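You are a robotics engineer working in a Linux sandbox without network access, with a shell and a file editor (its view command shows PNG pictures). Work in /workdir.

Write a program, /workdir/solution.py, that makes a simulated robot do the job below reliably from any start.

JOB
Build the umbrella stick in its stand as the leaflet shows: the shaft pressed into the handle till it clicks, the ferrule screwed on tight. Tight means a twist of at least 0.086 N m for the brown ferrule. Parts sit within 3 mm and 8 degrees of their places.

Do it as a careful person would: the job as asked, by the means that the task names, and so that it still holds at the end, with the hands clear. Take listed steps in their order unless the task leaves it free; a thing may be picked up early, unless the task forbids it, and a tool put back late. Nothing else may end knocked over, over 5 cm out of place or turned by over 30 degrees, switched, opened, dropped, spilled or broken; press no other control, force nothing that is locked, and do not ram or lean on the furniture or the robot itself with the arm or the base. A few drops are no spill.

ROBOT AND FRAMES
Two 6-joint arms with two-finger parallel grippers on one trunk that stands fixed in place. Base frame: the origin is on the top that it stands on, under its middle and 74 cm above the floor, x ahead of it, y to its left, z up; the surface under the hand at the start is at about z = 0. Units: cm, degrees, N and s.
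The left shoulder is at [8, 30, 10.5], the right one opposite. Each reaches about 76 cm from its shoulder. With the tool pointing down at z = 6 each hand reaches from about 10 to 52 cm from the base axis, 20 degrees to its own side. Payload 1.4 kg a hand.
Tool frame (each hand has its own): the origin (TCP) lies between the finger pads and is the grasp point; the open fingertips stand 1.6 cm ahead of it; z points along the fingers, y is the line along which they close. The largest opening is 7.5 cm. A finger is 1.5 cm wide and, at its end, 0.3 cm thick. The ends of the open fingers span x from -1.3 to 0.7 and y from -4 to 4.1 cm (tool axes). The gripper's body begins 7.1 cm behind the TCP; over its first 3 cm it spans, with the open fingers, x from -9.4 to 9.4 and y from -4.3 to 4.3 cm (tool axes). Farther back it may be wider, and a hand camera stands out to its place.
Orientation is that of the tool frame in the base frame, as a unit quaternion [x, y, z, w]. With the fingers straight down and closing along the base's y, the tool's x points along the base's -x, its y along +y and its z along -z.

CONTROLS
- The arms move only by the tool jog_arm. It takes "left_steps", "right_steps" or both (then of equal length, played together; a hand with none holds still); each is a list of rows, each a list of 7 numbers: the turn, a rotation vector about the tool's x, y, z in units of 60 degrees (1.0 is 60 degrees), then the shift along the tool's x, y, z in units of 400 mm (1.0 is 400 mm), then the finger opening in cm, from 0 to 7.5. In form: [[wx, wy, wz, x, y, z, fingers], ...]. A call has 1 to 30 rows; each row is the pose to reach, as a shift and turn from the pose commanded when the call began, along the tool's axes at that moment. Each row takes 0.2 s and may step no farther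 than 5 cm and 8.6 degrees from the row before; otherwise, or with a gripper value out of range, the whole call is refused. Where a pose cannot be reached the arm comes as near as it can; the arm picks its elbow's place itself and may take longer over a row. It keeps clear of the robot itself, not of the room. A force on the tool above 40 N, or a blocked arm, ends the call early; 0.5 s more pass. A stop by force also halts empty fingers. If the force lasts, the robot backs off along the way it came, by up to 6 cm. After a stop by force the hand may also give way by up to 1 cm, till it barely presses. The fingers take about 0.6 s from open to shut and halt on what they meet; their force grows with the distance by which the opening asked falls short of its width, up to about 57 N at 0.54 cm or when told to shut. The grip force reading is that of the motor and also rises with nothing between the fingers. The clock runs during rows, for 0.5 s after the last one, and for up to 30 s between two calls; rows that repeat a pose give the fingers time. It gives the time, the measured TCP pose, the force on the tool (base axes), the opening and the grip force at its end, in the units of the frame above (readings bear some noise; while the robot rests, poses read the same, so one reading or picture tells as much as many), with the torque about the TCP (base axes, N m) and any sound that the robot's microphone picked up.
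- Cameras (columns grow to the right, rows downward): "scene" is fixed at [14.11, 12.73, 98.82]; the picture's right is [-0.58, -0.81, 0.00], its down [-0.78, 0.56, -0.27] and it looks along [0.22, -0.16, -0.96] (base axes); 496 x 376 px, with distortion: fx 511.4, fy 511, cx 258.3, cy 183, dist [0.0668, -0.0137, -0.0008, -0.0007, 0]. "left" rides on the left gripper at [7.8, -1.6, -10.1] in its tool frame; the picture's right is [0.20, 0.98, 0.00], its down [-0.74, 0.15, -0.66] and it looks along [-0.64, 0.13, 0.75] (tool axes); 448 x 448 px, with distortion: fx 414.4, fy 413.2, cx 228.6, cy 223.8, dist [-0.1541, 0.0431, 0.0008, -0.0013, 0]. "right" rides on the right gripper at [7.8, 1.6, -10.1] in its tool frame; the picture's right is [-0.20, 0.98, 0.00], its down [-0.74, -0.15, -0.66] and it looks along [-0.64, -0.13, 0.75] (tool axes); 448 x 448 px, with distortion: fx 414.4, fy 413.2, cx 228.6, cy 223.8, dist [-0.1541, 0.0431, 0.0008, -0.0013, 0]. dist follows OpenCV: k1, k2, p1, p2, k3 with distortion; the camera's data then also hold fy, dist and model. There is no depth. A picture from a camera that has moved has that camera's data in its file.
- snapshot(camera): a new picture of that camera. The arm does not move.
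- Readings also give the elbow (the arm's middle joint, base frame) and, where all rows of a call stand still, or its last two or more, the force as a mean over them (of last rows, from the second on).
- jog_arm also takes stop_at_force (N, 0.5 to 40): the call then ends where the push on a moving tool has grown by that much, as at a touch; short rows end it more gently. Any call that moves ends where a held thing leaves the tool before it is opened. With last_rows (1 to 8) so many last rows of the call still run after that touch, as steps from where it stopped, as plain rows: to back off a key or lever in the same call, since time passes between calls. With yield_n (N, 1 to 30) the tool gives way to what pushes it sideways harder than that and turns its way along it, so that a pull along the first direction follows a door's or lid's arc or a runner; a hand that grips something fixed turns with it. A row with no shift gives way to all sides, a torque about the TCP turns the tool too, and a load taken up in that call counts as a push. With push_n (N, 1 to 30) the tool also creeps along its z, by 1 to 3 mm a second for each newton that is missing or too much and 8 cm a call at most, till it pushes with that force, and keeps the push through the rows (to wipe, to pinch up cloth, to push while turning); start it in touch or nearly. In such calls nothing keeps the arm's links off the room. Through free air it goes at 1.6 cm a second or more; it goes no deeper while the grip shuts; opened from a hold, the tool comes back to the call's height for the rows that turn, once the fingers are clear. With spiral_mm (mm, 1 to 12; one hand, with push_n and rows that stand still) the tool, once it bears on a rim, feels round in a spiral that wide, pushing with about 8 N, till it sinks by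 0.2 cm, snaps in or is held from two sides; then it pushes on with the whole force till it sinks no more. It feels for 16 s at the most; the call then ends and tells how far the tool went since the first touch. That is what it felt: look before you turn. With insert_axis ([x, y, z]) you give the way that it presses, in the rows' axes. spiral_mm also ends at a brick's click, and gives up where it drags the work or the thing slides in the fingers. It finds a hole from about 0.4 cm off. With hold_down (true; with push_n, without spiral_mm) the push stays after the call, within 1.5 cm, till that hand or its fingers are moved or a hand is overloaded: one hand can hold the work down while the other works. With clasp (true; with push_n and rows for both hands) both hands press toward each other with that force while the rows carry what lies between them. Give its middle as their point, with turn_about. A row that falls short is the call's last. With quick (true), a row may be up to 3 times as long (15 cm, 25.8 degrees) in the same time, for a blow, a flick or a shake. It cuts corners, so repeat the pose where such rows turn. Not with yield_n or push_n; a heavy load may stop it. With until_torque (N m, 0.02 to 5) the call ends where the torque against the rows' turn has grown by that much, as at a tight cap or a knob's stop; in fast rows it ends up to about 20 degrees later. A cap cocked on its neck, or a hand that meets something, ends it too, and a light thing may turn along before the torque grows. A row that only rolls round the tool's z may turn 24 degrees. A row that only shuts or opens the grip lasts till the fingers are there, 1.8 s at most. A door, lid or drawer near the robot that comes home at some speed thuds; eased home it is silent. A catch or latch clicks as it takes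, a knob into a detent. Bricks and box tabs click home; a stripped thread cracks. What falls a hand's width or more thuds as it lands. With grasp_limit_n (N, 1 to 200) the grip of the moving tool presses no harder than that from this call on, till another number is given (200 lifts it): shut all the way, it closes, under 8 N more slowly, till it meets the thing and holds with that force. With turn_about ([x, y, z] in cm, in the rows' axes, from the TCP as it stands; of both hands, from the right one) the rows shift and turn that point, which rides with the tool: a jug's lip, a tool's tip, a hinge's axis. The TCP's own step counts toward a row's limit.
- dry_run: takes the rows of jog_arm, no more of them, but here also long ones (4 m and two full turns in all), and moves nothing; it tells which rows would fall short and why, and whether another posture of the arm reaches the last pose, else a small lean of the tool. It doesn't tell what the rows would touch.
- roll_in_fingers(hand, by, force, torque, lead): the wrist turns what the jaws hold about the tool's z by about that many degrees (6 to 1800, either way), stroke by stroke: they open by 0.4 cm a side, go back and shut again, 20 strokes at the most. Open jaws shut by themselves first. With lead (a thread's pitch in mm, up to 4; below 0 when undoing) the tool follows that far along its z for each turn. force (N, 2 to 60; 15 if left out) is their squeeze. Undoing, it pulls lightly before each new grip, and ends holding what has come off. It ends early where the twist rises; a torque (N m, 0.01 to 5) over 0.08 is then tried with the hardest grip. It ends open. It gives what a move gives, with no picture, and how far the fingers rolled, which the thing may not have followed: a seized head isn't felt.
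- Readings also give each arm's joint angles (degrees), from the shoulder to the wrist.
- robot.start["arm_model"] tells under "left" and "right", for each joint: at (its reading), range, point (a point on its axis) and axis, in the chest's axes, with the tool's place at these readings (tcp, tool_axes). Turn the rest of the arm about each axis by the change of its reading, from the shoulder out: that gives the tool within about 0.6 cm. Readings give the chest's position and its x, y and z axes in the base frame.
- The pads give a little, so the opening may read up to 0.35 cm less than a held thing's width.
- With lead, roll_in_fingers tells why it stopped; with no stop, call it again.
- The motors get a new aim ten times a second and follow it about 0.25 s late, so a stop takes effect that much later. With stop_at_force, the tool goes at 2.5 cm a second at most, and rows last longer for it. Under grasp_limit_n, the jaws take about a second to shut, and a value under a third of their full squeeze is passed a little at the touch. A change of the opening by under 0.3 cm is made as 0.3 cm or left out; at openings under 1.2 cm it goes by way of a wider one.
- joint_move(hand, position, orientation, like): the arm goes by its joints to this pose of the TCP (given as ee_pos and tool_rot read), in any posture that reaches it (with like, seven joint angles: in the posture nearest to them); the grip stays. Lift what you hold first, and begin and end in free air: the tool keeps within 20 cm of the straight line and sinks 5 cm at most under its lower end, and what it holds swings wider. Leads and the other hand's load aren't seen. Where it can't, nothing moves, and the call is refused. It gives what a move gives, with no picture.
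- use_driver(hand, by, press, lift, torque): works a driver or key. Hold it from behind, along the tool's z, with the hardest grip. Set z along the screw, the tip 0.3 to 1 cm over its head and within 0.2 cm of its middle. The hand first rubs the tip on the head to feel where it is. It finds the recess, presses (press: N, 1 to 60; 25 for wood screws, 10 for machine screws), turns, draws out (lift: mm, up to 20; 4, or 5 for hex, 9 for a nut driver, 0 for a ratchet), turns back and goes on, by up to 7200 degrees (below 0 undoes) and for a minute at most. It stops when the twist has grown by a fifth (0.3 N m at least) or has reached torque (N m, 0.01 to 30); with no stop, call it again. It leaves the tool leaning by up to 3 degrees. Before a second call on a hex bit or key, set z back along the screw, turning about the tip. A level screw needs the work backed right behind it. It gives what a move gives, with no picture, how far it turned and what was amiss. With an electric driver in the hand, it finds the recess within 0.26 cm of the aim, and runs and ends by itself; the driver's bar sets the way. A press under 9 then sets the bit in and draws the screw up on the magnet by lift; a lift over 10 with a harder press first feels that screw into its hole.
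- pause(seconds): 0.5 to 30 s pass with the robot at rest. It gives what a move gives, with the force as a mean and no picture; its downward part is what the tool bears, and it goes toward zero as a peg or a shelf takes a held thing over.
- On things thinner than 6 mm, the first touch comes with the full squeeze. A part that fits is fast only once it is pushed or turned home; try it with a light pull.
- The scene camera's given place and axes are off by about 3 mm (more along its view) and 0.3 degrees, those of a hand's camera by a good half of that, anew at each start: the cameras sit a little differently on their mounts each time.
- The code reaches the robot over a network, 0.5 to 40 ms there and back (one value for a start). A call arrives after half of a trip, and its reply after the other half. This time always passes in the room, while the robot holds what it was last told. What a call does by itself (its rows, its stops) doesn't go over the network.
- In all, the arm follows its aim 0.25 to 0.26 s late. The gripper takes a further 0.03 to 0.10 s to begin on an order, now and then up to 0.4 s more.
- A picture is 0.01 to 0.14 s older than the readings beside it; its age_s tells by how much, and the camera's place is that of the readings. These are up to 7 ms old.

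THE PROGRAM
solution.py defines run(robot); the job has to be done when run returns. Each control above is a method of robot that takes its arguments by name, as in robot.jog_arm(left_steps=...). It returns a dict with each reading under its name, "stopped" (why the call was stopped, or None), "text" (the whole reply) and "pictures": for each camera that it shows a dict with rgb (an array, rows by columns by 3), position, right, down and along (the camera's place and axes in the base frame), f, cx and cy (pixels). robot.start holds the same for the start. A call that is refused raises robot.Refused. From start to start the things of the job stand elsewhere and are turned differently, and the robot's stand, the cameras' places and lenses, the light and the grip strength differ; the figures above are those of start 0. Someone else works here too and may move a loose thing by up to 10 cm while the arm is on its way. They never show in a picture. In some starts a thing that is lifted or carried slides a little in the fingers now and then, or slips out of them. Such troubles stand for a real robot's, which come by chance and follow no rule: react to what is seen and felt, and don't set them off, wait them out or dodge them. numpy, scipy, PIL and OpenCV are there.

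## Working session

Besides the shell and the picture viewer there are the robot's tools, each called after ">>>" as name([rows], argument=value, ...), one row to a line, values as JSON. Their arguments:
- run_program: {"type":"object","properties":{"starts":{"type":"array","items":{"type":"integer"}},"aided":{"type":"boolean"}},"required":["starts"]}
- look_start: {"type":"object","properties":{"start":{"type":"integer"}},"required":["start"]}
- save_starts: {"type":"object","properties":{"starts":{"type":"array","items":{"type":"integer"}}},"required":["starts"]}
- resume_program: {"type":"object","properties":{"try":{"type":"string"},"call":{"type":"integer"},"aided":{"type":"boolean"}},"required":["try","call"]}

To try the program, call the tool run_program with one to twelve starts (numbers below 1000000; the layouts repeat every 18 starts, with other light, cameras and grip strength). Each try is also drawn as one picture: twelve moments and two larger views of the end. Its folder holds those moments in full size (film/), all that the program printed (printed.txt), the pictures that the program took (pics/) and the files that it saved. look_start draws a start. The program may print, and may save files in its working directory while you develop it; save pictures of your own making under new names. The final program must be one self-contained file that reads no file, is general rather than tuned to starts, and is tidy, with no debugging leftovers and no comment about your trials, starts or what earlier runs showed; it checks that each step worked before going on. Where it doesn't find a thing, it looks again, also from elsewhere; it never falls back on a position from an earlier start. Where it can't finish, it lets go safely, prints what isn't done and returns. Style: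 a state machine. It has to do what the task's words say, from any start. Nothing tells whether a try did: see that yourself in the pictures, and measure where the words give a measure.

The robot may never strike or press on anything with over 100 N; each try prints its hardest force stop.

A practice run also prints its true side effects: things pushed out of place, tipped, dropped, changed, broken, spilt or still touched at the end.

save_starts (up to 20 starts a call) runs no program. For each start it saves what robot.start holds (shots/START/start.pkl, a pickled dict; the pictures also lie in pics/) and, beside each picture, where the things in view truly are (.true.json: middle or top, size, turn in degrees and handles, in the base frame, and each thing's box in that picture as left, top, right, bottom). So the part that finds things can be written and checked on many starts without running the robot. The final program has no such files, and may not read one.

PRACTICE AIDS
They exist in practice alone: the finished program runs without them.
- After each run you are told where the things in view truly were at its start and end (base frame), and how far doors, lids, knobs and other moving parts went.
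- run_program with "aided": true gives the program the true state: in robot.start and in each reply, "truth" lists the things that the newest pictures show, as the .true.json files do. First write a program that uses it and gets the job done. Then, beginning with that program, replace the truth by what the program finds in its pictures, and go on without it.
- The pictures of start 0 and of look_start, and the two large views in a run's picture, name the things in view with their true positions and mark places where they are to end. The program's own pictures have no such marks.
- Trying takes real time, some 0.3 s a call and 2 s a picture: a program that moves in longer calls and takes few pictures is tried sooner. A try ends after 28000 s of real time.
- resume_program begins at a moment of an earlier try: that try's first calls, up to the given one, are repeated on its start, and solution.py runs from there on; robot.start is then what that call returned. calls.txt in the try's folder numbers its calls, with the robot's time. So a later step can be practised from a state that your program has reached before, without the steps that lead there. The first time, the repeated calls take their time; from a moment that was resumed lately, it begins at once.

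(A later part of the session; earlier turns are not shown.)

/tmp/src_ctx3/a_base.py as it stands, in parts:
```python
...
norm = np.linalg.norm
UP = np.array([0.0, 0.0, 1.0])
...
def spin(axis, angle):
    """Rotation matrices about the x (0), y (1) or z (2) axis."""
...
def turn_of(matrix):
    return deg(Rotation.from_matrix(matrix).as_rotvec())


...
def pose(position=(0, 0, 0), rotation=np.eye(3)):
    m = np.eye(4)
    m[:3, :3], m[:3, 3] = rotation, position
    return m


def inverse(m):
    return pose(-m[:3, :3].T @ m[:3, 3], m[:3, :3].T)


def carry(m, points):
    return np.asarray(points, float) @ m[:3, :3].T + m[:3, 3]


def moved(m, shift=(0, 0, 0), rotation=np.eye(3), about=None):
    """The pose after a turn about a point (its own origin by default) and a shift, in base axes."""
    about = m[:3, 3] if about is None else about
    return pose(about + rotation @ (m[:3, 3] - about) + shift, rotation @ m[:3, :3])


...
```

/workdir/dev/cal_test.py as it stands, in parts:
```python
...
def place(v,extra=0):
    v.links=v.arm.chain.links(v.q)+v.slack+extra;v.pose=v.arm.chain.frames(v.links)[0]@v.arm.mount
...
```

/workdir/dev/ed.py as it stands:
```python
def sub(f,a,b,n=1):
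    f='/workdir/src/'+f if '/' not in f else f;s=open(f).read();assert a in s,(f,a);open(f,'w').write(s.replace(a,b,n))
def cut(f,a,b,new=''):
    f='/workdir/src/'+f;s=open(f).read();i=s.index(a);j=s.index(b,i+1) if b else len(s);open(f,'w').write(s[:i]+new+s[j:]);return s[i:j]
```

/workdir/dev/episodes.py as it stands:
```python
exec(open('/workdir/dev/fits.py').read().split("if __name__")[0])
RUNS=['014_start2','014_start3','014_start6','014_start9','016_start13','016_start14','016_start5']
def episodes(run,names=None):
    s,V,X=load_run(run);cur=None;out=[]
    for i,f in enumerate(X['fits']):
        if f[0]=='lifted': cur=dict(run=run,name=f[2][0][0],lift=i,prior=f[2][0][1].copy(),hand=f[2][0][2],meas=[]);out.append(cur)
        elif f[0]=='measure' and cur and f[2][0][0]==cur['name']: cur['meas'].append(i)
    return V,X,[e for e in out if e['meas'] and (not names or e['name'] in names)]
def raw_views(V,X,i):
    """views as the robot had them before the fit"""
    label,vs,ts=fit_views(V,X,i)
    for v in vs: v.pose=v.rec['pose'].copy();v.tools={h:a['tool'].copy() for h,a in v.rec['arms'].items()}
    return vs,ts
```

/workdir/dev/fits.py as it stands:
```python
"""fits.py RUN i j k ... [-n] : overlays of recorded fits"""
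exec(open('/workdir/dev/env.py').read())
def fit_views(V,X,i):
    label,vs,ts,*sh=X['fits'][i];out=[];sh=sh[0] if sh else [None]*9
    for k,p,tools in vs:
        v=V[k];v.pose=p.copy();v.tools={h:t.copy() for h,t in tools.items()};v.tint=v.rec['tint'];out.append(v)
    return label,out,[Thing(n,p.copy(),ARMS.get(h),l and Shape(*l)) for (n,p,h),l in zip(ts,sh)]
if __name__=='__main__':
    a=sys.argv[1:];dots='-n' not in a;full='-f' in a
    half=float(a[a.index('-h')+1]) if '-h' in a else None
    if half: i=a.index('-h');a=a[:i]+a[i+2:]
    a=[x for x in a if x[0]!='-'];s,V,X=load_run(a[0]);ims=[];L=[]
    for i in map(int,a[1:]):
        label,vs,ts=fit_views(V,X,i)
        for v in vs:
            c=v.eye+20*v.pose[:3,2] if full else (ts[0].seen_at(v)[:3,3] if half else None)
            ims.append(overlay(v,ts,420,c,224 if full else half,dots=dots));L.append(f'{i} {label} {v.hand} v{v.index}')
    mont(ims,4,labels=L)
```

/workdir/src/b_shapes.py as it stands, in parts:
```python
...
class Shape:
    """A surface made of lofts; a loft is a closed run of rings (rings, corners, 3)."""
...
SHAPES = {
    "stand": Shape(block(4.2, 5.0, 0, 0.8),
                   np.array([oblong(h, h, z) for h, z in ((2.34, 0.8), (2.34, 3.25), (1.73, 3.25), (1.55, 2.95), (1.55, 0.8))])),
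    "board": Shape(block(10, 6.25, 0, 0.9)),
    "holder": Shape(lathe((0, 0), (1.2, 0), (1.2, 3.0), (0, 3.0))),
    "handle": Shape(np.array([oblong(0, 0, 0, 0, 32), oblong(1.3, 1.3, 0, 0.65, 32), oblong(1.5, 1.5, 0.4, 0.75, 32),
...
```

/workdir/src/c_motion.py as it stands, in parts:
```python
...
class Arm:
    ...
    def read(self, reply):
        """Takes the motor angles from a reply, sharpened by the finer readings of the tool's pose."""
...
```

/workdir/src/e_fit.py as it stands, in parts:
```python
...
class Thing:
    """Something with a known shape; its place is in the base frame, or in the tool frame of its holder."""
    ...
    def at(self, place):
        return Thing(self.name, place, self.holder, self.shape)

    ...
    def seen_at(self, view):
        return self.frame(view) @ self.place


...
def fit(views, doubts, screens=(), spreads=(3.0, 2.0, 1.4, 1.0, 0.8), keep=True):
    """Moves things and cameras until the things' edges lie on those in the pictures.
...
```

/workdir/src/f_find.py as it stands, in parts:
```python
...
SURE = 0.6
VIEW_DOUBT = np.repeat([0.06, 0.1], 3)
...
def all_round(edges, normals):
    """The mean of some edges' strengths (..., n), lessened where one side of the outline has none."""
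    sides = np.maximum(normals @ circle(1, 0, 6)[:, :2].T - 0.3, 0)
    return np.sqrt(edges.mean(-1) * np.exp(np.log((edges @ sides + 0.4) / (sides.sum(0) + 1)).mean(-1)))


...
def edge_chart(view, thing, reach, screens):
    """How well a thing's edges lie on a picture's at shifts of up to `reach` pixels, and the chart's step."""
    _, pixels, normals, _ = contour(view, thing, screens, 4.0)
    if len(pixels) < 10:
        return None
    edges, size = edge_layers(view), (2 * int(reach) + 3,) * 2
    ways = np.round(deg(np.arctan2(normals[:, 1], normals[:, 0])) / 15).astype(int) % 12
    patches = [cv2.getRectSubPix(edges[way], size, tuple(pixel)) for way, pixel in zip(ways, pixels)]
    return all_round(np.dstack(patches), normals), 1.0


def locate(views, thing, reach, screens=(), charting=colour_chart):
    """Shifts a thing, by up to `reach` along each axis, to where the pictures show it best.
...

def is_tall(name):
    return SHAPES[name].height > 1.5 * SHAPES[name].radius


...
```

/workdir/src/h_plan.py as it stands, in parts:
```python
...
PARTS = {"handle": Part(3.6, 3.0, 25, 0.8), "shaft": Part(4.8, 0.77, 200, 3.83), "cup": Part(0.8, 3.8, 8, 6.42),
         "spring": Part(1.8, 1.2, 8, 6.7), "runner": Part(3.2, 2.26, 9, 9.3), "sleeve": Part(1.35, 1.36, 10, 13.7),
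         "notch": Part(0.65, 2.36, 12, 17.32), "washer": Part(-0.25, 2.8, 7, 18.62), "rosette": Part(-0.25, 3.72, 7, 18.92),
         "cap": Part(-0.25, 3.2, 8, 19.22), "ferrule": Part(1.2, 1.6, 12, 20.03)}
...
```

```bash
cd /workdir; python3 - <<'E'
exec(open('dev/ed.py').read())
sub('f_find.py','''def is_tall(name):''','''def track(views, held, target, reach):
    """Finds a held part and its target in the pictures of the holding hand and of a watching one.

    The part may have slid or turned in the fingers. Returns how well the edges of both were found.
    """
    locate(views, target, (reach, reach, 0.3), [held], edge_chart)
    charting, options = colour_chart if held.name == "spring" else edge_chart, []
    for weight, tilt, span in [(1, 0, 0.3), (0.92, 0, 1.0)] + [(0.84, tilt, 1.0) for tilt in (-8, 8, -16, 16, -25, 25)]:
        if tilt and (held.name == "spring" or max(option[0] for option in options) > SURE):
            break
        option = held.at(moved(held.place, rotation=spin(1, tilt), about=np.zeros(3)))
        score = locate(views, option, (span, 0.12, span), [target], charting)[0]
        if span > 0.3:
            score = locate(views, option, (0.3, 0.12, 0.3), [target], charting)[0]
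        options.append((weight * score, tilt, option.place))
    _, tilt, held.place = max(options, key=lambda option: option[0])
    turning = 3.0 if tilt else 0.3 if held.name == "spring" else 1.0
    support = fit(views, {held: [0.12, 0.05, 0.12, 0.5, turning, 1.0], target: [0.15, 0.15, 0.1, 0.4, 0.4, 1.0],
                          views[1]: 2 * VIEW_DOUBT}, spreads=(2.0, 1.4, 1.0, 0.8))
    support["options"] = np.array([o[0] for o in options])  #DBG
    return support


def is_tall(name):''')
sub('f_find.py','''    return all_round(np.dstack(patches), normals), 1.0
''','''    chart = all_round(np.dstack(patches), normals).astype(np.float32)
    if thing.holder not in (None, view.arm):
        chart = 0.3 * chart + 0.7 * cv2.dilate(chart, None, iterations=4)
    return chart, 1.0
''')
E
cat > /tmp/t5.py <<'E'
exec(open('/workdir/dev/episodes.py').read())
rng=np.random.default_rng(0);part=int(sys.argv[1]);names=sys.argv[2:]
def target_of(t,h,v):
    if t.shape is SHAPES[t.name] and t.name!='stand':
        z=PARTS[t.name].seat;t=Thing(t.name,t.place@pose(-UP*z),shape=Shape(t.shape.lofts[0]+UP*z))
    else: t.shape=Shape(*t.shape.lofts)
    t.shape.middle=UP*carry(inverse(t.place),h.seen_at(v)[:3,3])[2];return t
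for run in RUNS[part::2]:
    V,X,E=episodes(run,names)
    for e in E:
        rows=[]
        for i in e['meas'][:2]:
            res=[]
            for k in range(4):
                vs,(h,t)=raw_views(V,X,i);t=target_of(t,h,vs[0]);h.place=e['prior'].copy()
                if k:
                    h.place=moved(h.place,rng.uniform(-.55,.55,3)*[1,0,1],spin(1,rng.uniform(-14,14)*(k==3)),np.zeros(3));t.place=moved(t.place,rng.uniform(-.5,.5,3)*[1,1,.3])
                t0=time.time();sup=track(vs,h,t,.8);dt=time.time()-t0
                res.append((carry(inverse(t.place),h.seen_at(vs[0])[:3,3]),turn_of(h.place[:3,:3]@e['prior'][:3,:3].T)[1],h.place[:3,3]-e['prior'][:3,3],sup.pop('options'),[x[0] for x in sup.values()],dt))
            r=res[0];rows.append('d %5.2f %5.2f t%5.1f o%.2f/%d s%s err '%(r[2][0],r[2][2],r[1],r[3][0],len(r[3]),''.join('%d'%(x*10) for x in r[4]))+' '.join('%2d/%d'%(100*norm((q[0]-r[0])[:2]),abs(q[1]-r[1])) for q in res[1:]))
        print(run[-7:],e['name'][:5].ljust(5),' | '.join(rows),flush=True)
E
export OMP_NUM_THREADS=1 OPENBLAS_NUM_THREADS=1; (python3 /tmp/t5.py 0 > /tmp/a.txt &  python3 /tmp/t5.py 1 > /tmp/b.txt; wait); cat /tmp/a.txt /tmp/b.txt | sort -k2,2 -s
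```

```text
_start2 cap   d -0.04  0.08 t  1.4 o0.65/2 s7493 err  1/0  0/0  0/0 | d -0.04  0.07 t  1.4 o0.67/2 s7384 err  2/0  0/0  0/0
_start6 cap   d  0.05 -0.19 t  2.0 o0.55/8 s5362 err  1/0  1/0 56/0 | d  0.05 -0.18 t  2.6 o0.53/8 s5372 err 16/1 84/1 26/1
_start5 cap   d -0.07  0.04 t  0.3 o0.69/2 s8576 err  0/0  0/0  0/0 | d -0.06  0.03 t  0.5 o0.73/2 s8476 err  2/0  1/0  1/6
_start3 cap   d -0.16  0.30 t  0.2 o0.53/8 s5373 err  0/0  2/0  0/0 | d -0.12  0.24 t  0.2 o0.51/8 s5273 err  4/0  2/0  2/0
_start9 cap   d -0.10  0.23 t  0.7 o0.53/8 s5344 err  0/0  0/0 101/0 | d -0.12  0.24 t  0.5 o0.52/8 s5363 err  0/0  1/0  0/0
start14 cap   d -0.07 -0.05 t -0.3 o0.66/2 s7576 err  1/0  1/0  0/0 | d -0.06 -0.06 t -0.0 o0.62/2 s6567 err  0/0  0/0 18/21
_start2 cup   d -0.09  0.18 t  0.1 o0.71/2 s8688 err  0/0  0/0  0/0 | d -0.09  0.19 t  0.1 o0.71/2 s8698 err  0/0  0/0  0/0
_start6 cup   d  0.02 -0.07 t  0.5 o0.70/2 s8687 err  0/0  0/0  0/0 | d  0.03 -0.08 t  0.5 o0.72/2 s8688 err  0/0  0/0  0/0
start13 cup   d -0.05  0.05 t  0.1 o0.73/2 s8777 err  0/0  0/0  0/0 | d -0.07  0.08 t  0.2 o0.72/2 s8778 err  0/0  0/0  1/0
_start5 cup   d  0.03  0.03 t  1.0 o0.70/2 s8787 err  0/0  0/0  0/0 | d  0.01  0.07 t  0.9 o0.70/2 s8887 err  0/0  0/0  0/0
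_start3 cup   d -0.16  0.28 t -0.4 o0.62/2 s6688 err  0/0  0/0  0/0 | d -0.17  0.30 t -0.4 o0.63/2 s6688 err  0/0  0/0  0/0
_start9 cup   d -0.04  0.08 t  0.5 o0.65/2 s7688 err  0/0  0/0  0/0 | d -0.05  0.10 t  0.4 o0.64/2 s7688 err  0/0  0/0  0/0
start14 cup   d -0.75  0.46 t  7.6 o0.29/8 s6848 err  5/0 203/5 28/10 | d -0.60 -0.04 t  0.4 o0.41/8 s6728 err  0/0 56/7 62/7
start14 cup   d  0.38  0.40 t  0.5 o0.56/2 s8897 err  0/0  0/0  0/0 | d  0.36  0.42 t  0.5 o0.56/2 s8897 err  0/0  0/0  0/0
_start2 ferru d -0.02 -0.14 t -0.5 o0.77/2 s8384 err  0/0  0/0  1/3 | d -0.01 -0.15 t -0.8 o0.76/2 s8385 err  0/0  0/0  4/4
_start6 ferru d  0.01 -0.14 t -1.0 o0.72/2 s7382 err  0/0  0/0  5/6 | d -0.05 -0.08 t -1.3 o0.72/2 s8283 err  2/0  0/0  2/2
_start5 ferru d -0.02 -0.11 t -0.1 o0.78/2 s8696 err  0/0  0/0  5/4 | d -0.04 -0.08 t  0.0 o0.80/2 s8696 err  0/0  0/0  0/0
_start3 ferru d -0.09  0.08 t -0.3 o0.71/2 s7284 err  1/0  0/0  2/3 | d -0.08  0.07 t -0.2 o0.71/2 s6294 err  0/0  0/0  0/0
_start9 ferru d -0.13  0.22 t  1.1 o0.64/2 s6293 err 38/0  0/0  4/3 | d -0.09  0.17 t  1.5 o0.66/2 s7293 err  0/0 54/0  2/3
_start2 handl d  0.17  0.02 t -1.8 o0.64/2 s7778 err  5/0  5/0  3/0 | d  0.18  0.01 t -1.8 o0.59/8 s7778 err  0/0  0/0  5/0
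_start6 handl d  0.13 -0.30 t  0.1 o0.57/8 s6777 err  7/1  1/0 18/2 | d  0.14 -0.51 t  0.4 o0.52/8 s5776 err  0/0  0/0 12/4
start13 handl d -0.16  0.08 t -0.7 o0.68/2 s7665 err  4/0  0/0  4/0 | d -0.09  0.01 t -0.5 o0.62/2 s7634 err  0/0  0/0  8/0
_start5 handl d -0.18  0.05 t -0.9 o0.64/2 s7688 err  2/0  0/0  0/0 | d -0.03 -0.10 t -0.7 o0.58/8 s6777 err  0/0  0/0  9/1
_start3 handl d  0.11 -0.20 t  0.3 o0.55/8 s5588 err  2/0  2/0  5/0 | d  0.11 -0.20 t  0.3 o0.58/8 s6588 err  5/0  5/0  5/0
_start9 handl d  0.13 -0.17 t -0.0 o0.61/2 s6765 err  0/0  3/0  0/0 | d  0.07 -0.12 t -0.2 o0.59/8 s6655 err  0/0  0/0  8/3
start14 handl d -0.05 -0.12 t -0.2 o0.69/2 s8688 err  2/0  0/0  2/0 | d  0.01 -0.19 t -0.3 o0.64/2 s7677 err  0/0  0/0  0/0
_start2 notch d -0.06  0.04 t -0.7 o0.65/2 s6786 err  0/0  1/0  0/0 | d -0.02 -0.01 t -0.4 o0.63/2 s7787 err  0/0  0/0  0/0
_start6 notch d  0.03 -0.15 t -0.5 o0.55/8 s6684 err  3/0  0/0  5/0 | d  0.08 -0.22 t -0.3 o0.55/8 s5784 err  0/0  1/0  0/0
_start5 notch d  0.02 -0.00 t  1.1 o0.62/2 s6786 err  0/0  0/0  0/0 | d  0.00  0.03 t  0.9 o0.63/2 s7686 err  0/0  0/0  5/7
_start3 notch d  0.06 -0.13 t -2.2 o0.55/8 s6586 err  0/0  0/0  0/0 | d  0.08 -0.16 t -2.0 o0.54/8 s5574 err  0/0  0/0  0/0
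_start9 notch d  0.08 -0.14 t -0.3 o0.57/8 s6773 err  0/0  0/0  0/0 | d  0.15 -0.24 t  0.1 o0.55/8 s6674 err  1/0  0/0  0/0
start14 notch d  0.08 -0.04 t -1.5 o0.60/8 s6767 err  0/0  0/0  0/0 | d -0.02  0.14 t -6.4 o0.50/8 s6677 err  0/0  0/0  0/0
start14 notch d  0.08 -0.26 t  0.6 o0.60/8 s6887 err  0/0  0/0  0/0 | d  0.08 -0.26 t  0.7 o0.59/8 s6787 err  0/0  0/0  0/0
_start2 roset d -0.01 -0.09 t  0.5 o0.62/2 s7473 err  1/0  0/0  3/4 | d -0.02 -0.07 t  0.5 o0.60/2 s8373 err  1/0  0/0  2/0
_start6 roset d -0.05 -0.07 t  0.4 o0.55/8 s6392 err  1/0  0/0  0/0 | d -0.10 -0.00 t -1.4 o0.54/8 s6283 err  0/0  0/0  6/4
_start5 roset d -0.13  0.09 t  0.2 o0.62/2 s8685 err  0/0  1/0 13/4 | d -0.17  0.15 t  0.0 o0.62/2 s7595 err  5/0  0/0  6/4
_start3 roset d  0.02 -0.03 t  0.3 o0.59/8 s7372 err  0/0  0/0 13/3 | d  0.18  0.03 t  2.2 o0.47/8 s3252 err 16/5 44/1 19/6
_start9 roset d -0.02 -0.07 t  0.7 o0.53/8 s7371 err  3/0 39/0 11/5 | d -0.07 -0.01 t  0.4 o0.52/8 s7372 err  1/0  0/0 49/0
start14 roset d  0.03 -0.10 t  0.4 o0.64/2 s8777 err 13/0 11/0 12/0 | d  0.02 -0.09 t  0.3 o0.64/2 s7687 err  0/0  3/0 14/5
_start2 runne d -0.13  0.14 t  1.0 o0.69/2 s7697 err  0/0  0/0  0/0 | d -0.14  0.15 t  0.8 o0.68/2 s7697 err  0/0  0/0  0/0
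_start6 runne d -0.05 -0.00 t  0.2 o0.70/2 s7786 err  5/1  1/0  1/0 | d -0.02 -0.04 t  0.1 o0.70/2 s7896 err  6/2  0/0  7/2
_start5 runne d -0.09  0.19 t  0.1 o0.71/2 s7697 err  0/0  0/0  0/0 | d -0.10  0.20 t  0.1 o0.73/2 s8787 err  0/0  0/0  0/0
_start3 runne d  0.06 -0.28 t -0.6 o0.49/2 s7786 err  0/0  0/0  0/0 | d  0.06 -0.28 t -0.5 o0.54/2 s7886 err  0/0  0/0 13/11
_start9 runne d -0.05 -0.01 t  0.6 o0.68/2 s7698 err  5/2  0/0  0/0 | d -0.06 -0.01 t  0.5 o0.69/2 s7698 err  0/0  0/0  0/0
start14 runne d -0.02 -0.04 t  0.8 o0.75/2 s7598 err  0/0  0/0  0/0 | d -0.03 -0.02 t  0.9 o0.74/2 s7898 err  0/0  0/0  0/0
_start2 shaft d  0.04  0.31 t -2.3 o0.60/8 s7874 err  0/0 98/3  4/1 | d -0.01  0.20 t -2.2 o0.59/8 s7874 err  5/1  0/0  0/0
_start6 shaft d -0.09  0.14 t -1.0 o0.64/2 s7875 err  0/0  0/0 88/3 | d -0.12  0.21 t -1.1 o0.63/2 s7875 err  1/0  0/0  0/0
start13 shaft d -0.16  0.06 t -0.1 o0.72/2 s7085 err 19/0  5/0 18/1 | d -0.12  0.18 t -0.3 o0.69/2 s6874 err  0/0  0/0 85/3
_start5 shaft d -0.34  0.18 t -1.1 o0.75/2 s8084 err  5/0  3/1 23/1 | d -0.41  0.30 t -1.3 o0.70/2 s8864 err  0/0  0/0 13/3
_start3 shaft d -0.04  0.16 t -2.0 o0.54/8 s7834 err 36/1 39/1 42/2 | d -0.03  0.15 t -1.6 o0.54/8 s7844 err 34/1 47/1 37/2
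_start9 shaft d  0.19 -0.19 t -0.3 o0.61/2 s7853 err  4/1 66/1  7/1 | d  0.19 -0.29 t  0.9 o0.63/2 s7843 err  2/1  2/1  4/0
start14 shaft d -0.06  0.08 t  0.1 o0.74/2 s6084 err 18/0 14/0  3/1 | d -0.06  0.11 t -0.2 o0.73/2 s6884 err  0/0  0/0 85/3
_start2 sleev d  0.02  0.09 t  0.1 o0.54/8 s4657 err 18/0  2/0  7/9 | d  0.11 -0.02 t  0.1 o0.48/8 s5647 err  0/0  1/0  8/12
_start6 sleev d  0.03 -0.06 t  1.4 o0.65/2 s7786 err  0/0  0/0  0/0 | d  0.03 -0.07 t  1.2 o0.66/2 s7676 err  0/0  0/0  9/11
_start5 sleev d -0.12  0.14 t  0.3 o0.69/2 s8688 err  1/0  1/0  0/0 | d -0.18  0.23 t  0.2 o0.73/2 s8687 err  1/0  0/0  5/5
_start3 sleev d -0.01  0.12 t  1.8 o0.67/2 s6587 err  0/0  0/0  2/2 | d -0.03  0.14 t  1.1 o0.66/2 s6587 err  0/0  0/0  3/3
_start9 sleev d -0.18  0.29 t  0.4 o0.64/2 s7678 err  0/0  0/0  0/0 | d -0.16  0.27 t  0.5 o0.63/2 s7678 err  0/0  0/0  0/0
start14 sleev d -0.02 -0.02 t  0.6 o0.70/2 s8788 err  0/0  0/0  2/1 | d -0.03 -0.01 t  0.5 o0.71/2 s8688 err  0/0  0/0  0/0
_start2 sprin d  0.03  0.18 t  0.0 o0.08/2 s1707 err 65/0  2/0 68/9 | d  0.03  0.17 t  0.0 o0.07/2 s2808 err 60/0 56/0  8/7
_start6 sprin d  0.03 -0.42 t  0.0 o0.30/2 s1645 err  3/0  2/0  4/2 | d  0.00 -0.34 t  0.0 o0.39/2 s2845 err 43/0  2/0  5/5
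start13 sprin d -0.14 -0.29 t  0.1 o0.47/2 s3657 err  0/0  0/0  3/2 | d  0.01 -0.04 t -0.1 o0.40/2 s3737 err  3/0  0/0  4/1
_start5 sprin d  0.18 -0.13 t -0.1 o0.49/2 s3848 err  1/0  0/0 13/7 | d  0.01 -0.46 t  0.1 o0.44/2 s1768 err  3/0  3/0 19/11
_start3 sprin d -0.01 -0.17 t  0.1 o0.30/2 s1726 err  1/0  0/0  8/9 | d  0.00 -0.14 t  0.1 o0.35/2 s2736 err  0/0  2/0  9/7
_start9 sprin d  0.18 -0.18 t  0.0 o0.35/2 s2518 err  1/0  0/0  2/2 | d  0.14 -0.16 t  0.0 o0.36/2 s2538 err  1/0  1/0  4/5
start14 sprin d  0.28 -0.20 t  0.1 o0.52/2 s3857 err  0/0  0/0 30/12 | d  0.20 -0.21 t -0.0 o0.51/2 s3747 err  0/0  0/0  9/4
_start2 washe d -0.11  0.03 t  0.1 o0.61/2 s8485 err  1/0 10/0 25/0 | d -0.11  0.02 t  0.1 o0.61/2 s8494 err  0/0  0/0  0/0
_start6 washe d  0.03 -0.15 t  0.2 o0.71/2 s8493 err 27/0  4/0 27/0 | d  0.03 -0.15 t  0.1 o0.72/2 s8483 err 50/0 80/0  2/0
_start5 washe d -0.06  0.04 t  0.0 o0.68/2 s8696 err  0/0  0/0  0/0 | d -0.07  0.05 t  0.1 o0.70/2 s9596 err  0/0  0/0 31/0
_start3 washe d -0.09  0.35 t -0.8 o0.62/2 s8373 err 10/0  1/0  4/0 | d  0.04  0.17 t -0.4 o0.58/8 s7394 err  0/0  0/0  2/0
_start9 washe d -0.10  0.12 t -0.4 o0.64/2 s8493 err  2/0  1/0  4/0 | d -0.09  0.11 t -0.5 o0.62/2 s7493 err  0/0  2/0  2/0
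start14 washe d -0.09 -0.06 t  0.3 o0.61/2 s9697 err  0/0  0/0  9/10 | d -0.03 -0.15 t  0.5 o0.63/2 s9697 err  0/0  0/0  0/0
```

```bash
cd /workdir; wc -l src/*.py; cat src/a_base.py src/b_shapes.py
```

```text
   240 src/a_base.py
   125 src/b_shapes.py
   345 src/c_motion.py
   121 src/d_calib.py
   130 src/e_fit.py
   256 src/f_find.py
   322 src/g_bench.py
   163 src/h_plan.py
   515 src/i_job.py
    60 src/y_debug.py
  2277 total
"""Builds the umbrella stick in its stand.

Lengths are in cm and angles in degrees. A pose is a 4 x 4 matrix; a part's own frame lies in the
middle of its foot, with z up its axis.
"""
import collections
import enum
import functools
import itertools
import time, pickle  #DBG

import cv2
import numpy as np
from scipy.spatial.transform import Rotation

rad, deg = np.radians, np.degrees
norm = np.linalg.norm
UP = np.array([0.0, 0.0, 1.0])


class Trouble(Exception):
    """A step did not work; the state machine decides what to try next."""


# ---------------------------------------------------------------------------------- geometry

def unit(v):
    v = np.asarray(v, float)
    return v / np.maximum(norm(v, axis=-1, keepdims=True), 1e-12)


def spin(axis, angle):
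    """Rotation matrices about the x (0), y (1) or z (2) axis."""
    angle = rad(np.asarray(angle, float))
    i, j = (axis + 1) % 3, (axis + 2) % 3
    m = np.zeros(angle.shape + (3, 3))
    m[..., axis, axis] = 1
    m[..., i, i] = m[..., j, j] = np.cos(angle)
    m[..., j, i] = np.sin(angle)
    m[..., i, j] = -m[..., j, i]
    return m


def turn(vector):
    return cv2.Rodrigues(rad(np.asarray(vector, float)))[0]


def turn_of(matrix):
    return deg(Rotation.from_matrix(matrix).as_rotvec())


def angle_between(a, b):
    return deg(np.arctan2(norm(np.cross(a, b)), np.dot(a, b)))


def swing(a, b):
    """The shortest rotation that takes direction a to direction b."""
    axis = np.cross(a, b)
    if norm(axis) < 1e-9:
        axis = np.cross(a, [0.6, 0.8, 0.0])
    return turn(unit(axis) * angle_between(a, b))


def heading(v):
    return deg(np.arctan2(v[1], v[0]))


def wrap(angle, period=360.0):
    return (angle + period / 2) % period - period / 2


def pose(position=(0, 0, 0), rotation=np.eye(3)):
    m = np.eye(4)
    m[:3, :3], m[:3, 3] = rotation, position
    return m


def inverse(m):
    return pose(-m[:3, :3].T @ m[:3, 3], m[:3, :3].T)


def carry(m, points):
    return np.asarray(points, float) @ m[:3, :3].T + m[:3, 3]


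def moved(m, shift=(0, 0, 0), rotation=np.eye(3), about=None):
    """The pose after a turn about a point (its own origin by default) and a shift, in base axes."""
    about = m[:3, 3] if about is None else about
    return pose(about + rotation @ (m[:3, 3] - about) + shift, rotation @ m[:3, :3])


def blend(a, b, share):
    return moved(a, (b[:3, 3] - a[:3, 3]) * share, turn(turn_of(b[:3, :3] @ a[:3, :3].T) * share))


def leaning(azimuth, lean):
    """Tool axes with the fingers leaning from straight down toward an azimuth, closing level."""
    return spin(2, azimuth) @ spin(1, 180 - lean)


# -------------------------------------------------------------------------------- kinematics

SHOULDER, UPPER_ARM, FOREARM, WRIST, HAND = 2.0, 26.4, (-6.0, 0.0, 24.5), 7.4, (4.4, 0.0, 16.62)
FLEX = np.array([0.0, 0.045, 0.09, 0.3, 1.1, 0.0])      # degrees per N m of the arm's own weight
PLAY = np.array([0.16, 0.05, 0.04, 0.055, 0.08, 0.1])   # between motor and link, either way


class Chain:
    """One arm's joints; the motors' angles differ from the links' by offsets and by flex."""

    def __init__(self, hand, start):
        model = start["arm_model"][hand]
        self.side = 1 if hand == "right" else -1
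        self.base = np.round(np.add(start["chest position"], [*model["point"][0][:2], 0]), 1)
        self.low, self.high = np.delete(np.array(model["range"]), 2, 0).T
        self.offset, self.footing = np.zeros(6), np.eye(3)

    def frames(self, q):
        """Tool poses, joint pivots and joint axes for link angles (..., 6)."""
        q, s = np.asarray(q, float), self.side
        r1 = self.footing @ spin(2, s * q[..., 0])
        r2 = r1 @ spin(1, q[..., 1])
        r3 = r2 @ spin(1, q[..., 2])
        r4 = r3 @ spin(1, q[..., 3])
        r6 = r4 @ spin(0, s * (q[..., 4] - 90)) @ spin(2, s * q[..., 5])
        p2 = self.base + r1[..., 0] * SHOULDER
        p3 = p2 + r2[..., 2] * UPPER_ARM
        p4 = p3 + r3 @ FOREARM
        p5 = p4 + r4[..., 2] * WRIST
        tool = np.zeros(q.shape[:-1] + (4, 4))
        tool[..., :3, :3], tool[..., :3, 3], tool[..., 3, 3] = r6, p5 + r6 @ HAND, 1
        pivots = np.stack([self.base + 0 * p2, p2, p3, p4, p5, p5], -2)
        axes = np.stack([s * r1[..., 2], r1[..., 1], r1[..., 1], r1[..., 1], s * r4[..., 0], s * r6[..., 2]], -2)
        return tool, pivots, axes

    def twists(self, q, point):
        """Shift of a point of the hand, and the hand's turn, per degree of each joint (6 x 6)."""
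        _, pivots, axes = self.frames(q)
        return np.vstack([rad(np.cross(axes, point - pivots)).T, axes.T])

    def solve(self, tool):
        """Link angles for a tool pose, or None if it is too far away."""
        w = (tool[:3, 3] - tool[:3, :3] @ HAND - self.base) @ self.footing
        m = spin(2, -heading(w)) @ self.footing.T @ tool[:3, :3]
        pitch = wrap(deg(np.arctan2(m[0, 2], m[2, 2])) - 130) + 130
        x = np.hypot(w[0], w[1]) - SHOULDER - WRIST * np.sin(rad(pitch))
        z = w[2] - WRIST * np.cos(rad(pitch))
        length = norm(FOREARM)
        cosine = (x * x + z * z - UPPER_ARM ** 2 - length ** 2) / (2 * UPPER_ARM * length)
        if abs(cosine) > 1:
            return None
        bend = np.arccos(cosine)
        q2 = deg(np.arctan2(x, z) - np.arctan2(length * np.sin(bend), UPPER_ARM + length * cosine))
        q3 = deg(bend - np.arctan2(FOREARM[0], FOREARM[2]))
        q5 = 90 - self.side * deg(np.arcsin(np.clip(m[1, 2], -1, 1)))
        return np.array([self.side * heading(w), q2, q3, pitch - q2 - q3, q5, self.side * heading(m[1, 1::-1])])

    def sag(self, q):
        tool, p, axes = self.frames(q)
        weights = np.array([0.0, 1.3, 1.0, 0.45, 0.4, 0.6]) * 0.0981
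        centres = np.array([p[0], (p[1] + p[2]) / 2, (p[2] + p[3]) / 2, 0.4 * p[3] + 0.6 * p[4], p[4],
                            p[4] + 7 * tool[:3, 2]])
        levers = np.array([weights[j:] @ (centres[j:] - p[j]) for j in range(6)])
        return FLEX * np.sum(axes * np.cross(levers, -UP), 1)

    def links(self, motors):
        return motors + self.offset + self.sag(motors)

    def tool(self, motors):
        return self.frames(self.links(motors))[0]

    def motors(self, tool, margin=2.0):
        """Motor angles for a true tool pose, or None if it is out of reach."""
        q = self.solve(tool)
        if q is None:
            return None
        q = q - self.offset - self.sag(q - self.offset)
        return q if self.room(q) >= margin else None

    def room(self, q):
        """How far the joints are from their limits and the elbow from being straight."""
        return min((q - self.low).min(), (self.high - q).min(), q[2] - 12)


# ----------------------------------------------------------------------------------- cameras

class View:
    """A picture with its lens and the pose of its camera."""

    def __init__(self, picture):
        self.rgb = np.ascontiguousarray(picture["rgb"], np.uint8)
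        self.height, self.width = self.rgb.shape[:2]
        self.focal = np.array([picture["f"], picture.get("fy", picture["f"])])
        self.centre = np.array([picture["cx"], picture["cy"]]) - 0.5
        self.lens = np.array(picture.get("dist", np.zeros(5)), float)
        axes = np.array([picture["right"], picture["down"], picture["along"]]).T
        self.pose = pose(picture["position"], Rotation.from_matrix(axes).as_matrix())
        self.arm, self.tools, self.openings = None, {}, {}
        self.tint = np.zeros(3)

    def correct(self, change):
        """Shifts and turns the camera, and with it the hand that it rides on."""
        before, self.pose = self.pose, moved(self.pose, change[:3], turn(change[3:]))
        if self.arm:
            self.tools[self.arm.hand] = self.pose @ inverse(before) @ self.tools[self.arm.hand]

    @property
    def eye(self):
        return self.pose[:3, 3]

    def project(self, points):
        p = (np.asarray(points, float) - self.eye) @ self.pose[:3, :3]
        depth = np.maximum(p[..., 2], 0.01)
        x, y = np.clip(p[..., 0] / depth, -1.2, 1.2), np.clip(p[..., 1] / depth, -1.2, 1.2)
        k1, k2, p1, p2, k3 = self.lens
        r = x * x + y * y
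        gain = 1 + r * (k1 + r * (k2 + r * k3))
        bent = [x * gain + 2 * p1 * x * y + p2 * (r + 2 * x * x), y * gain + p1 * (r + 2 * y * y) + 2 * p2 * x * y]
        return np.stack(bent, -1) * self.focal + self.centre

    def rays(self, pixels):
        """Unit directions of pixels in the camera's own axes."""
        matrix = np.array([[self.focal[0], 0, self.centre[0]], [0, self.focal[1], self.centre[1]], [0, 0, 1]])
        flat = cv2.undistortPoints(np.asarray(pixels, float).reshape(-1, 1, 2), matrix, self.lens)[:, 0]
        return unit(np.c_[flat, np.ones(len(flat))])

    def on_level(self, pixels, z):
        rays = self.rays(pixels) @ self.pose[:3, :3].T
        return self.eye + rays * ((z - self.eye[2]) / np.minimum(rays[:, 2], -1e-3))[:, None]

    def inside(self, pixels, border=3):
        return np.all((pixels >= border) & (pixels <= np.array([self.width, self.height]) - 1 - border), -1)


def sample(image, pixels):
    """Bilinear values of an image at pixels (..., 2)."""
    flat = np.asarray(pixels, np.float32).reshape(-1, 2)
    grid = np.resize(flat, (len(flat) // 1024 + 1, 1024, 2)) if len(flat) else np.zeros((1, 1024, 2), np.float32)
    values = cv2.remap(image, grid, None, cv2.INTER_LINEAR, borderMode=cv2.BORDER_REPLICATE)
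    return values.reshape((-1,) + image.shape[2:])[:len(flat)].reshape(np.shape(pixels)[:-1] + image.shape[2:])


# ------------------------------------------------------------------------------------ shapes

def circle(radius, z, corners=32):
    angles = np.arange(corners) * 2 * np.pi / corners
    return np.c_[radius * np.cos(angles), radius * np.sin(angles), np.full(corners, z)]


def oblong(half_x, half_y, z, rounding=0.0, corners=4):
    """A level rectangle with rounded corners."""
    per = corners // 4
    angles = rad(np.repeat([0, 90, 180, 270], per) + np.tile(np.linspace(0, 90, per) if per > 1 else 45, 4))
    signs = np.repeat([(1, 1), (-1, 1), (-1, -1), (1, -1)], per, 0)
    flat = signs * (half_x - rounding, half_y - rounding) + rounding * np.c_[np.cos(angles), np.sin(angles)]
    return np.c_[flat, np.full(corners, z)]


def lathe(*profile, corners=32):
    """A round solid; its profile of (radius, height) runs outward, up and inward again."""
    return np.array([circle(radius, z, corners) for radius, z in profile])


def crown(radius, *heights):
    """The profile of two flanges on a hub, with a groove between them."""
    radii = 0.685, radius, radius, 0.85, 0.85, radius, radius, 0.685
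    return zip(radii, np.repeat(heights, (2, 2, 2, 1, 1)))


def block(half_x, half_y, bottom, top):
    return np.array([oblong(0, 0, bottom), oblong(half_x, half_y, bottom), oblong(half_x, half_y, top), oblong(0, 0, top)])


def blocked(eye, points, quads):
    """Which points lie hidden from the eye behind one of some flat four-sided faces."""
    corners, sights = quads - eye, points - eye
    normals = np.cross(corners[:, 2] - corners[:, 0], corners[:, 3] - corners[:, 1])
    heights = np.sum(normals * corners.mean(1), 1)
    front = heights < -1e-9
    corners, normals, heights = corners[front], normals[front], heights[front]
    hit = sights @ normals.T * (1 - 0.06 / norm(sights, axis=1, keepdims=True)) < heights
    for k in range(4):
        hit &= sights @ np.cross(corners[:, k - 1], corners[:, k]).T <= 1e-9
    return hit.any(1)


class Shape:
    """A surface made of lofts; a loft is a closed run of rings (rings, corners, 3)."""

    def __init__(self, *lofts):
        self.lofts, quads, edges = lofts, [], []
        for a in lofts:
            b, d = np.roll(a, -1, 1), np.roll(a, -1, 0)
            c = np.roll(b, -1, 0)
            normals = unit(np.cross(c - a, d - b))
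            quads.append(np.stack([a, b, c, d], 2).reshape(-1, 4, 3))
            edges.append(np.stack([a, b, normals, np.roll(normals, 1, 0)], 2).reshape(-1, 4, 3))
            edges.append(np.stack([a, d, normals, np.roll(normals, 1, 1)], 2).reshape(-1, 4, 3))
        quads, edges = np.concatenate(quads), np.concatenate(edges)
        self.quads = quads[norm(np.cross(quads[:, 2] - quads[:, 0], quads[:, 3] - quads[:, 1]), axis=1) > 1e-6]
        self.edges = edges[(norm(edges[:, 1] - edges[:, 0], axis=1) > 1e-6) & (norm(edges[:, 2:], axis=2).min(1) > 0.5)]
        self.points = self.quads.reshape(-1, 3)
        self.height = self.points[:, 2].max()
        self.radius = norm(self.points[:, :2], axis=1).max()
        self.middle = UP * self.height / 2
        size = max(self.radius, 0.6)
        self.balls = np.array([(0, 0, z, size) for z in np.linspace(0, self.height, int(self.height / size) + 3)[1:-1]])

    def outline(self, eye, spacing):
        """Points on the rims and creases that show from an eye, their tangents, and their outward directions."""
        a, b, one, two = self.edges.transpose(1, 0, 2)
        facing = np.sum(one * (eye - a), 1) > 0, np.sum(two * (eye - a), 1) > 0
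        rim = facing[0] != facing[1]
        chosen = np.flatnonzero(rim | facing[0] & (np.sum(one * two, 1) < 0.77))
        lengths = norm(np.cross((b - a)[chosen], unit(eye - a[chosen])), axis=1)
        ends = np.cumsum(lengths)
        marks = np.linspace(0, ends[-1], int(np.clip(ends[-1] / spacing, 24, 500)), endpoint=False) + 1e-4
        k = np.searchsorted(ends, marks)
        share, k = ((ends[k] - marks) / lengths[k])[:, None], chosen[k]
        points, outward = a[k] + share * (b - a)[k], unit(one[k] + two[k])
        seen = ~blocked(eye, points + 0.02 * outward, self.quads)
        return points[seen], unit(b - a)[k][seen], outward[seen], rim[k][seen]

    def skin(self, eye, count):
        """Points spread over the surface that shows from an eye."""
        q, random = self.quads, np.random.default_rng(0)
        areas = np.maximum(np.sum(np.cross(q[:, 2] - q[:, 0], q[:, 3] - q[:, 1]) * unit(eye - q[:, 0]), 1), 0)
        q = q[np.searchsorted(np.cumsum(areas), (np.arange(count) + 0.5) / count * areas.sum())]
        u, v = random.random((2, count, 1))
        points = (1 - v) * (q[:, 0] + u * (q[:, 1] - q[:, 0])) + v * (q[:, 3] + u * (q[:, 2] - q[:, 3]))
        return points[~blocked(eye, points, self.quads)]


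@functools.lru_cache(None)
def finger_quads(opening, margin):
    """The faces of a gripper's fingers and body in its tool frame, a little too large."""
    rings = [oblong((front - back) / 2 + margin, thick / 2 + margin, z) + [(front + back) / 2, (opening + thick) / 2, 0]
             for z, back, front, thick in ((-7.2, -9.4, 0.9, 2.6), (-5.5, -9.0, 0.9, 2.5), (-3.9, -5.6, 0.8, 1.85),
                                           (0.1, -1.8, 0.7, 0.55), (1.6 + margin, -0.45, 0.7, 0.3))]
    finger = np.array([rings[0].mean(0) + 0 * rings[0], *rings, rings[-1].mean(0) + 0 * rings[0]])
    other = (finger * [1, -1, 1])[:, ::-1]
    return Shape(finger, other, block(5.2, 4.4, -10, -6.9) - [4.3, 0, 0], block(3, 3, -20, -10) - [4.4, 0, 0]).quads


SHAPES = {
    "stand": Shape(block(4.2, 5.0, 0, 0.8),
                   np.array([oblong(h, h, z) for h, z in ((2.34, 0.8), (2.34, 3.25), (1.73, 3.25), (1.55, 2.95), (1.55, 0.8))])),
    "board": Shape(block(10, 6.25, 0, 0.9)),
    "holder": Shape(lathe((0, 0), (1.2, 0), (1.2, 3.0), (0, 3.0))),
    "handle": Shape(np.array([oblong(0, 0, 0, 0, 32), oblong(1.3, 1.3, 0, 0.65, 32), oblong(1.5, 1.5, 0.4, 0.75, 32),
                              oblong(1.5, 1.5, 5.0, 0.75, 32), oblong(1.35, 1.35, 5.6, 0.7, 32),
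                              circle(0.42, 5.6), circle(0.42, 2.6), circle(0, 2.6)])),
    "shaft": Shape(lathe((0, 0), (0.385, 0), (0.385, 13.4), (0.29, 13.4), (0.29, 17.5), (0, 17.5), corners=24)),
    "cup": Shape(lathe((0.43, 0), (1.3, 0), (1.62, 0.36), (1.84, 0.68), (1.9, 0.9), (1.9, 1.8), (1.68, 1.8), (1.68, 1.0),
                       (1.2, 0.27), (0.43, 0.27))),
    "spring": Shape(lathe((0, 0), (0.6, 0), (0.6, 2.6), (0, 2.6))),
    "runner": Shape(lathe((0.44, 0), (0.68, 0), (0.68, 0.15), (0.54, 0.45), (0.54, 1.3), (0.685, 1.57),
                          *crown(1.11, 3.45, 3.67, 3.9, 4.23, 4.4), (0.44, 4.4))),
    "sleeve": Shape(lathe((0.44, 0), (0.68, 0), (0.68, 2.2), (0.44, 2.2))),
    "notch": Shape(lathe((0.32, 0), (0.685, 0), *crown(1.17, 0.5, 0.71, 0.935, 1.2, 1.3), (0.32, 1.3))),
    "washer": Shape(lathe((0.33, 0), (1.4, 0), (1.4, 0.3), (0.33, 0.3))),
    "rosette": Shape(lathe((0.33, 0), (1.86, 0), (1.86, 0.3), (0.33, 0.3))),
    "cap": Shape(lathe((0.32, 0), (1.6, 0), (1.6, 0.36), (1.42, 0.58), (1.15, 0.71), (0.8, 0.8), (0.32, 0.84))),
    "ferrule": Shape(lathe((0, 0), (0.795, 0), (0.795, 1.8), (0.66, 2.8), (0.5, 3.6), (0.4, 3.8), (0, 3.8))),
}
```

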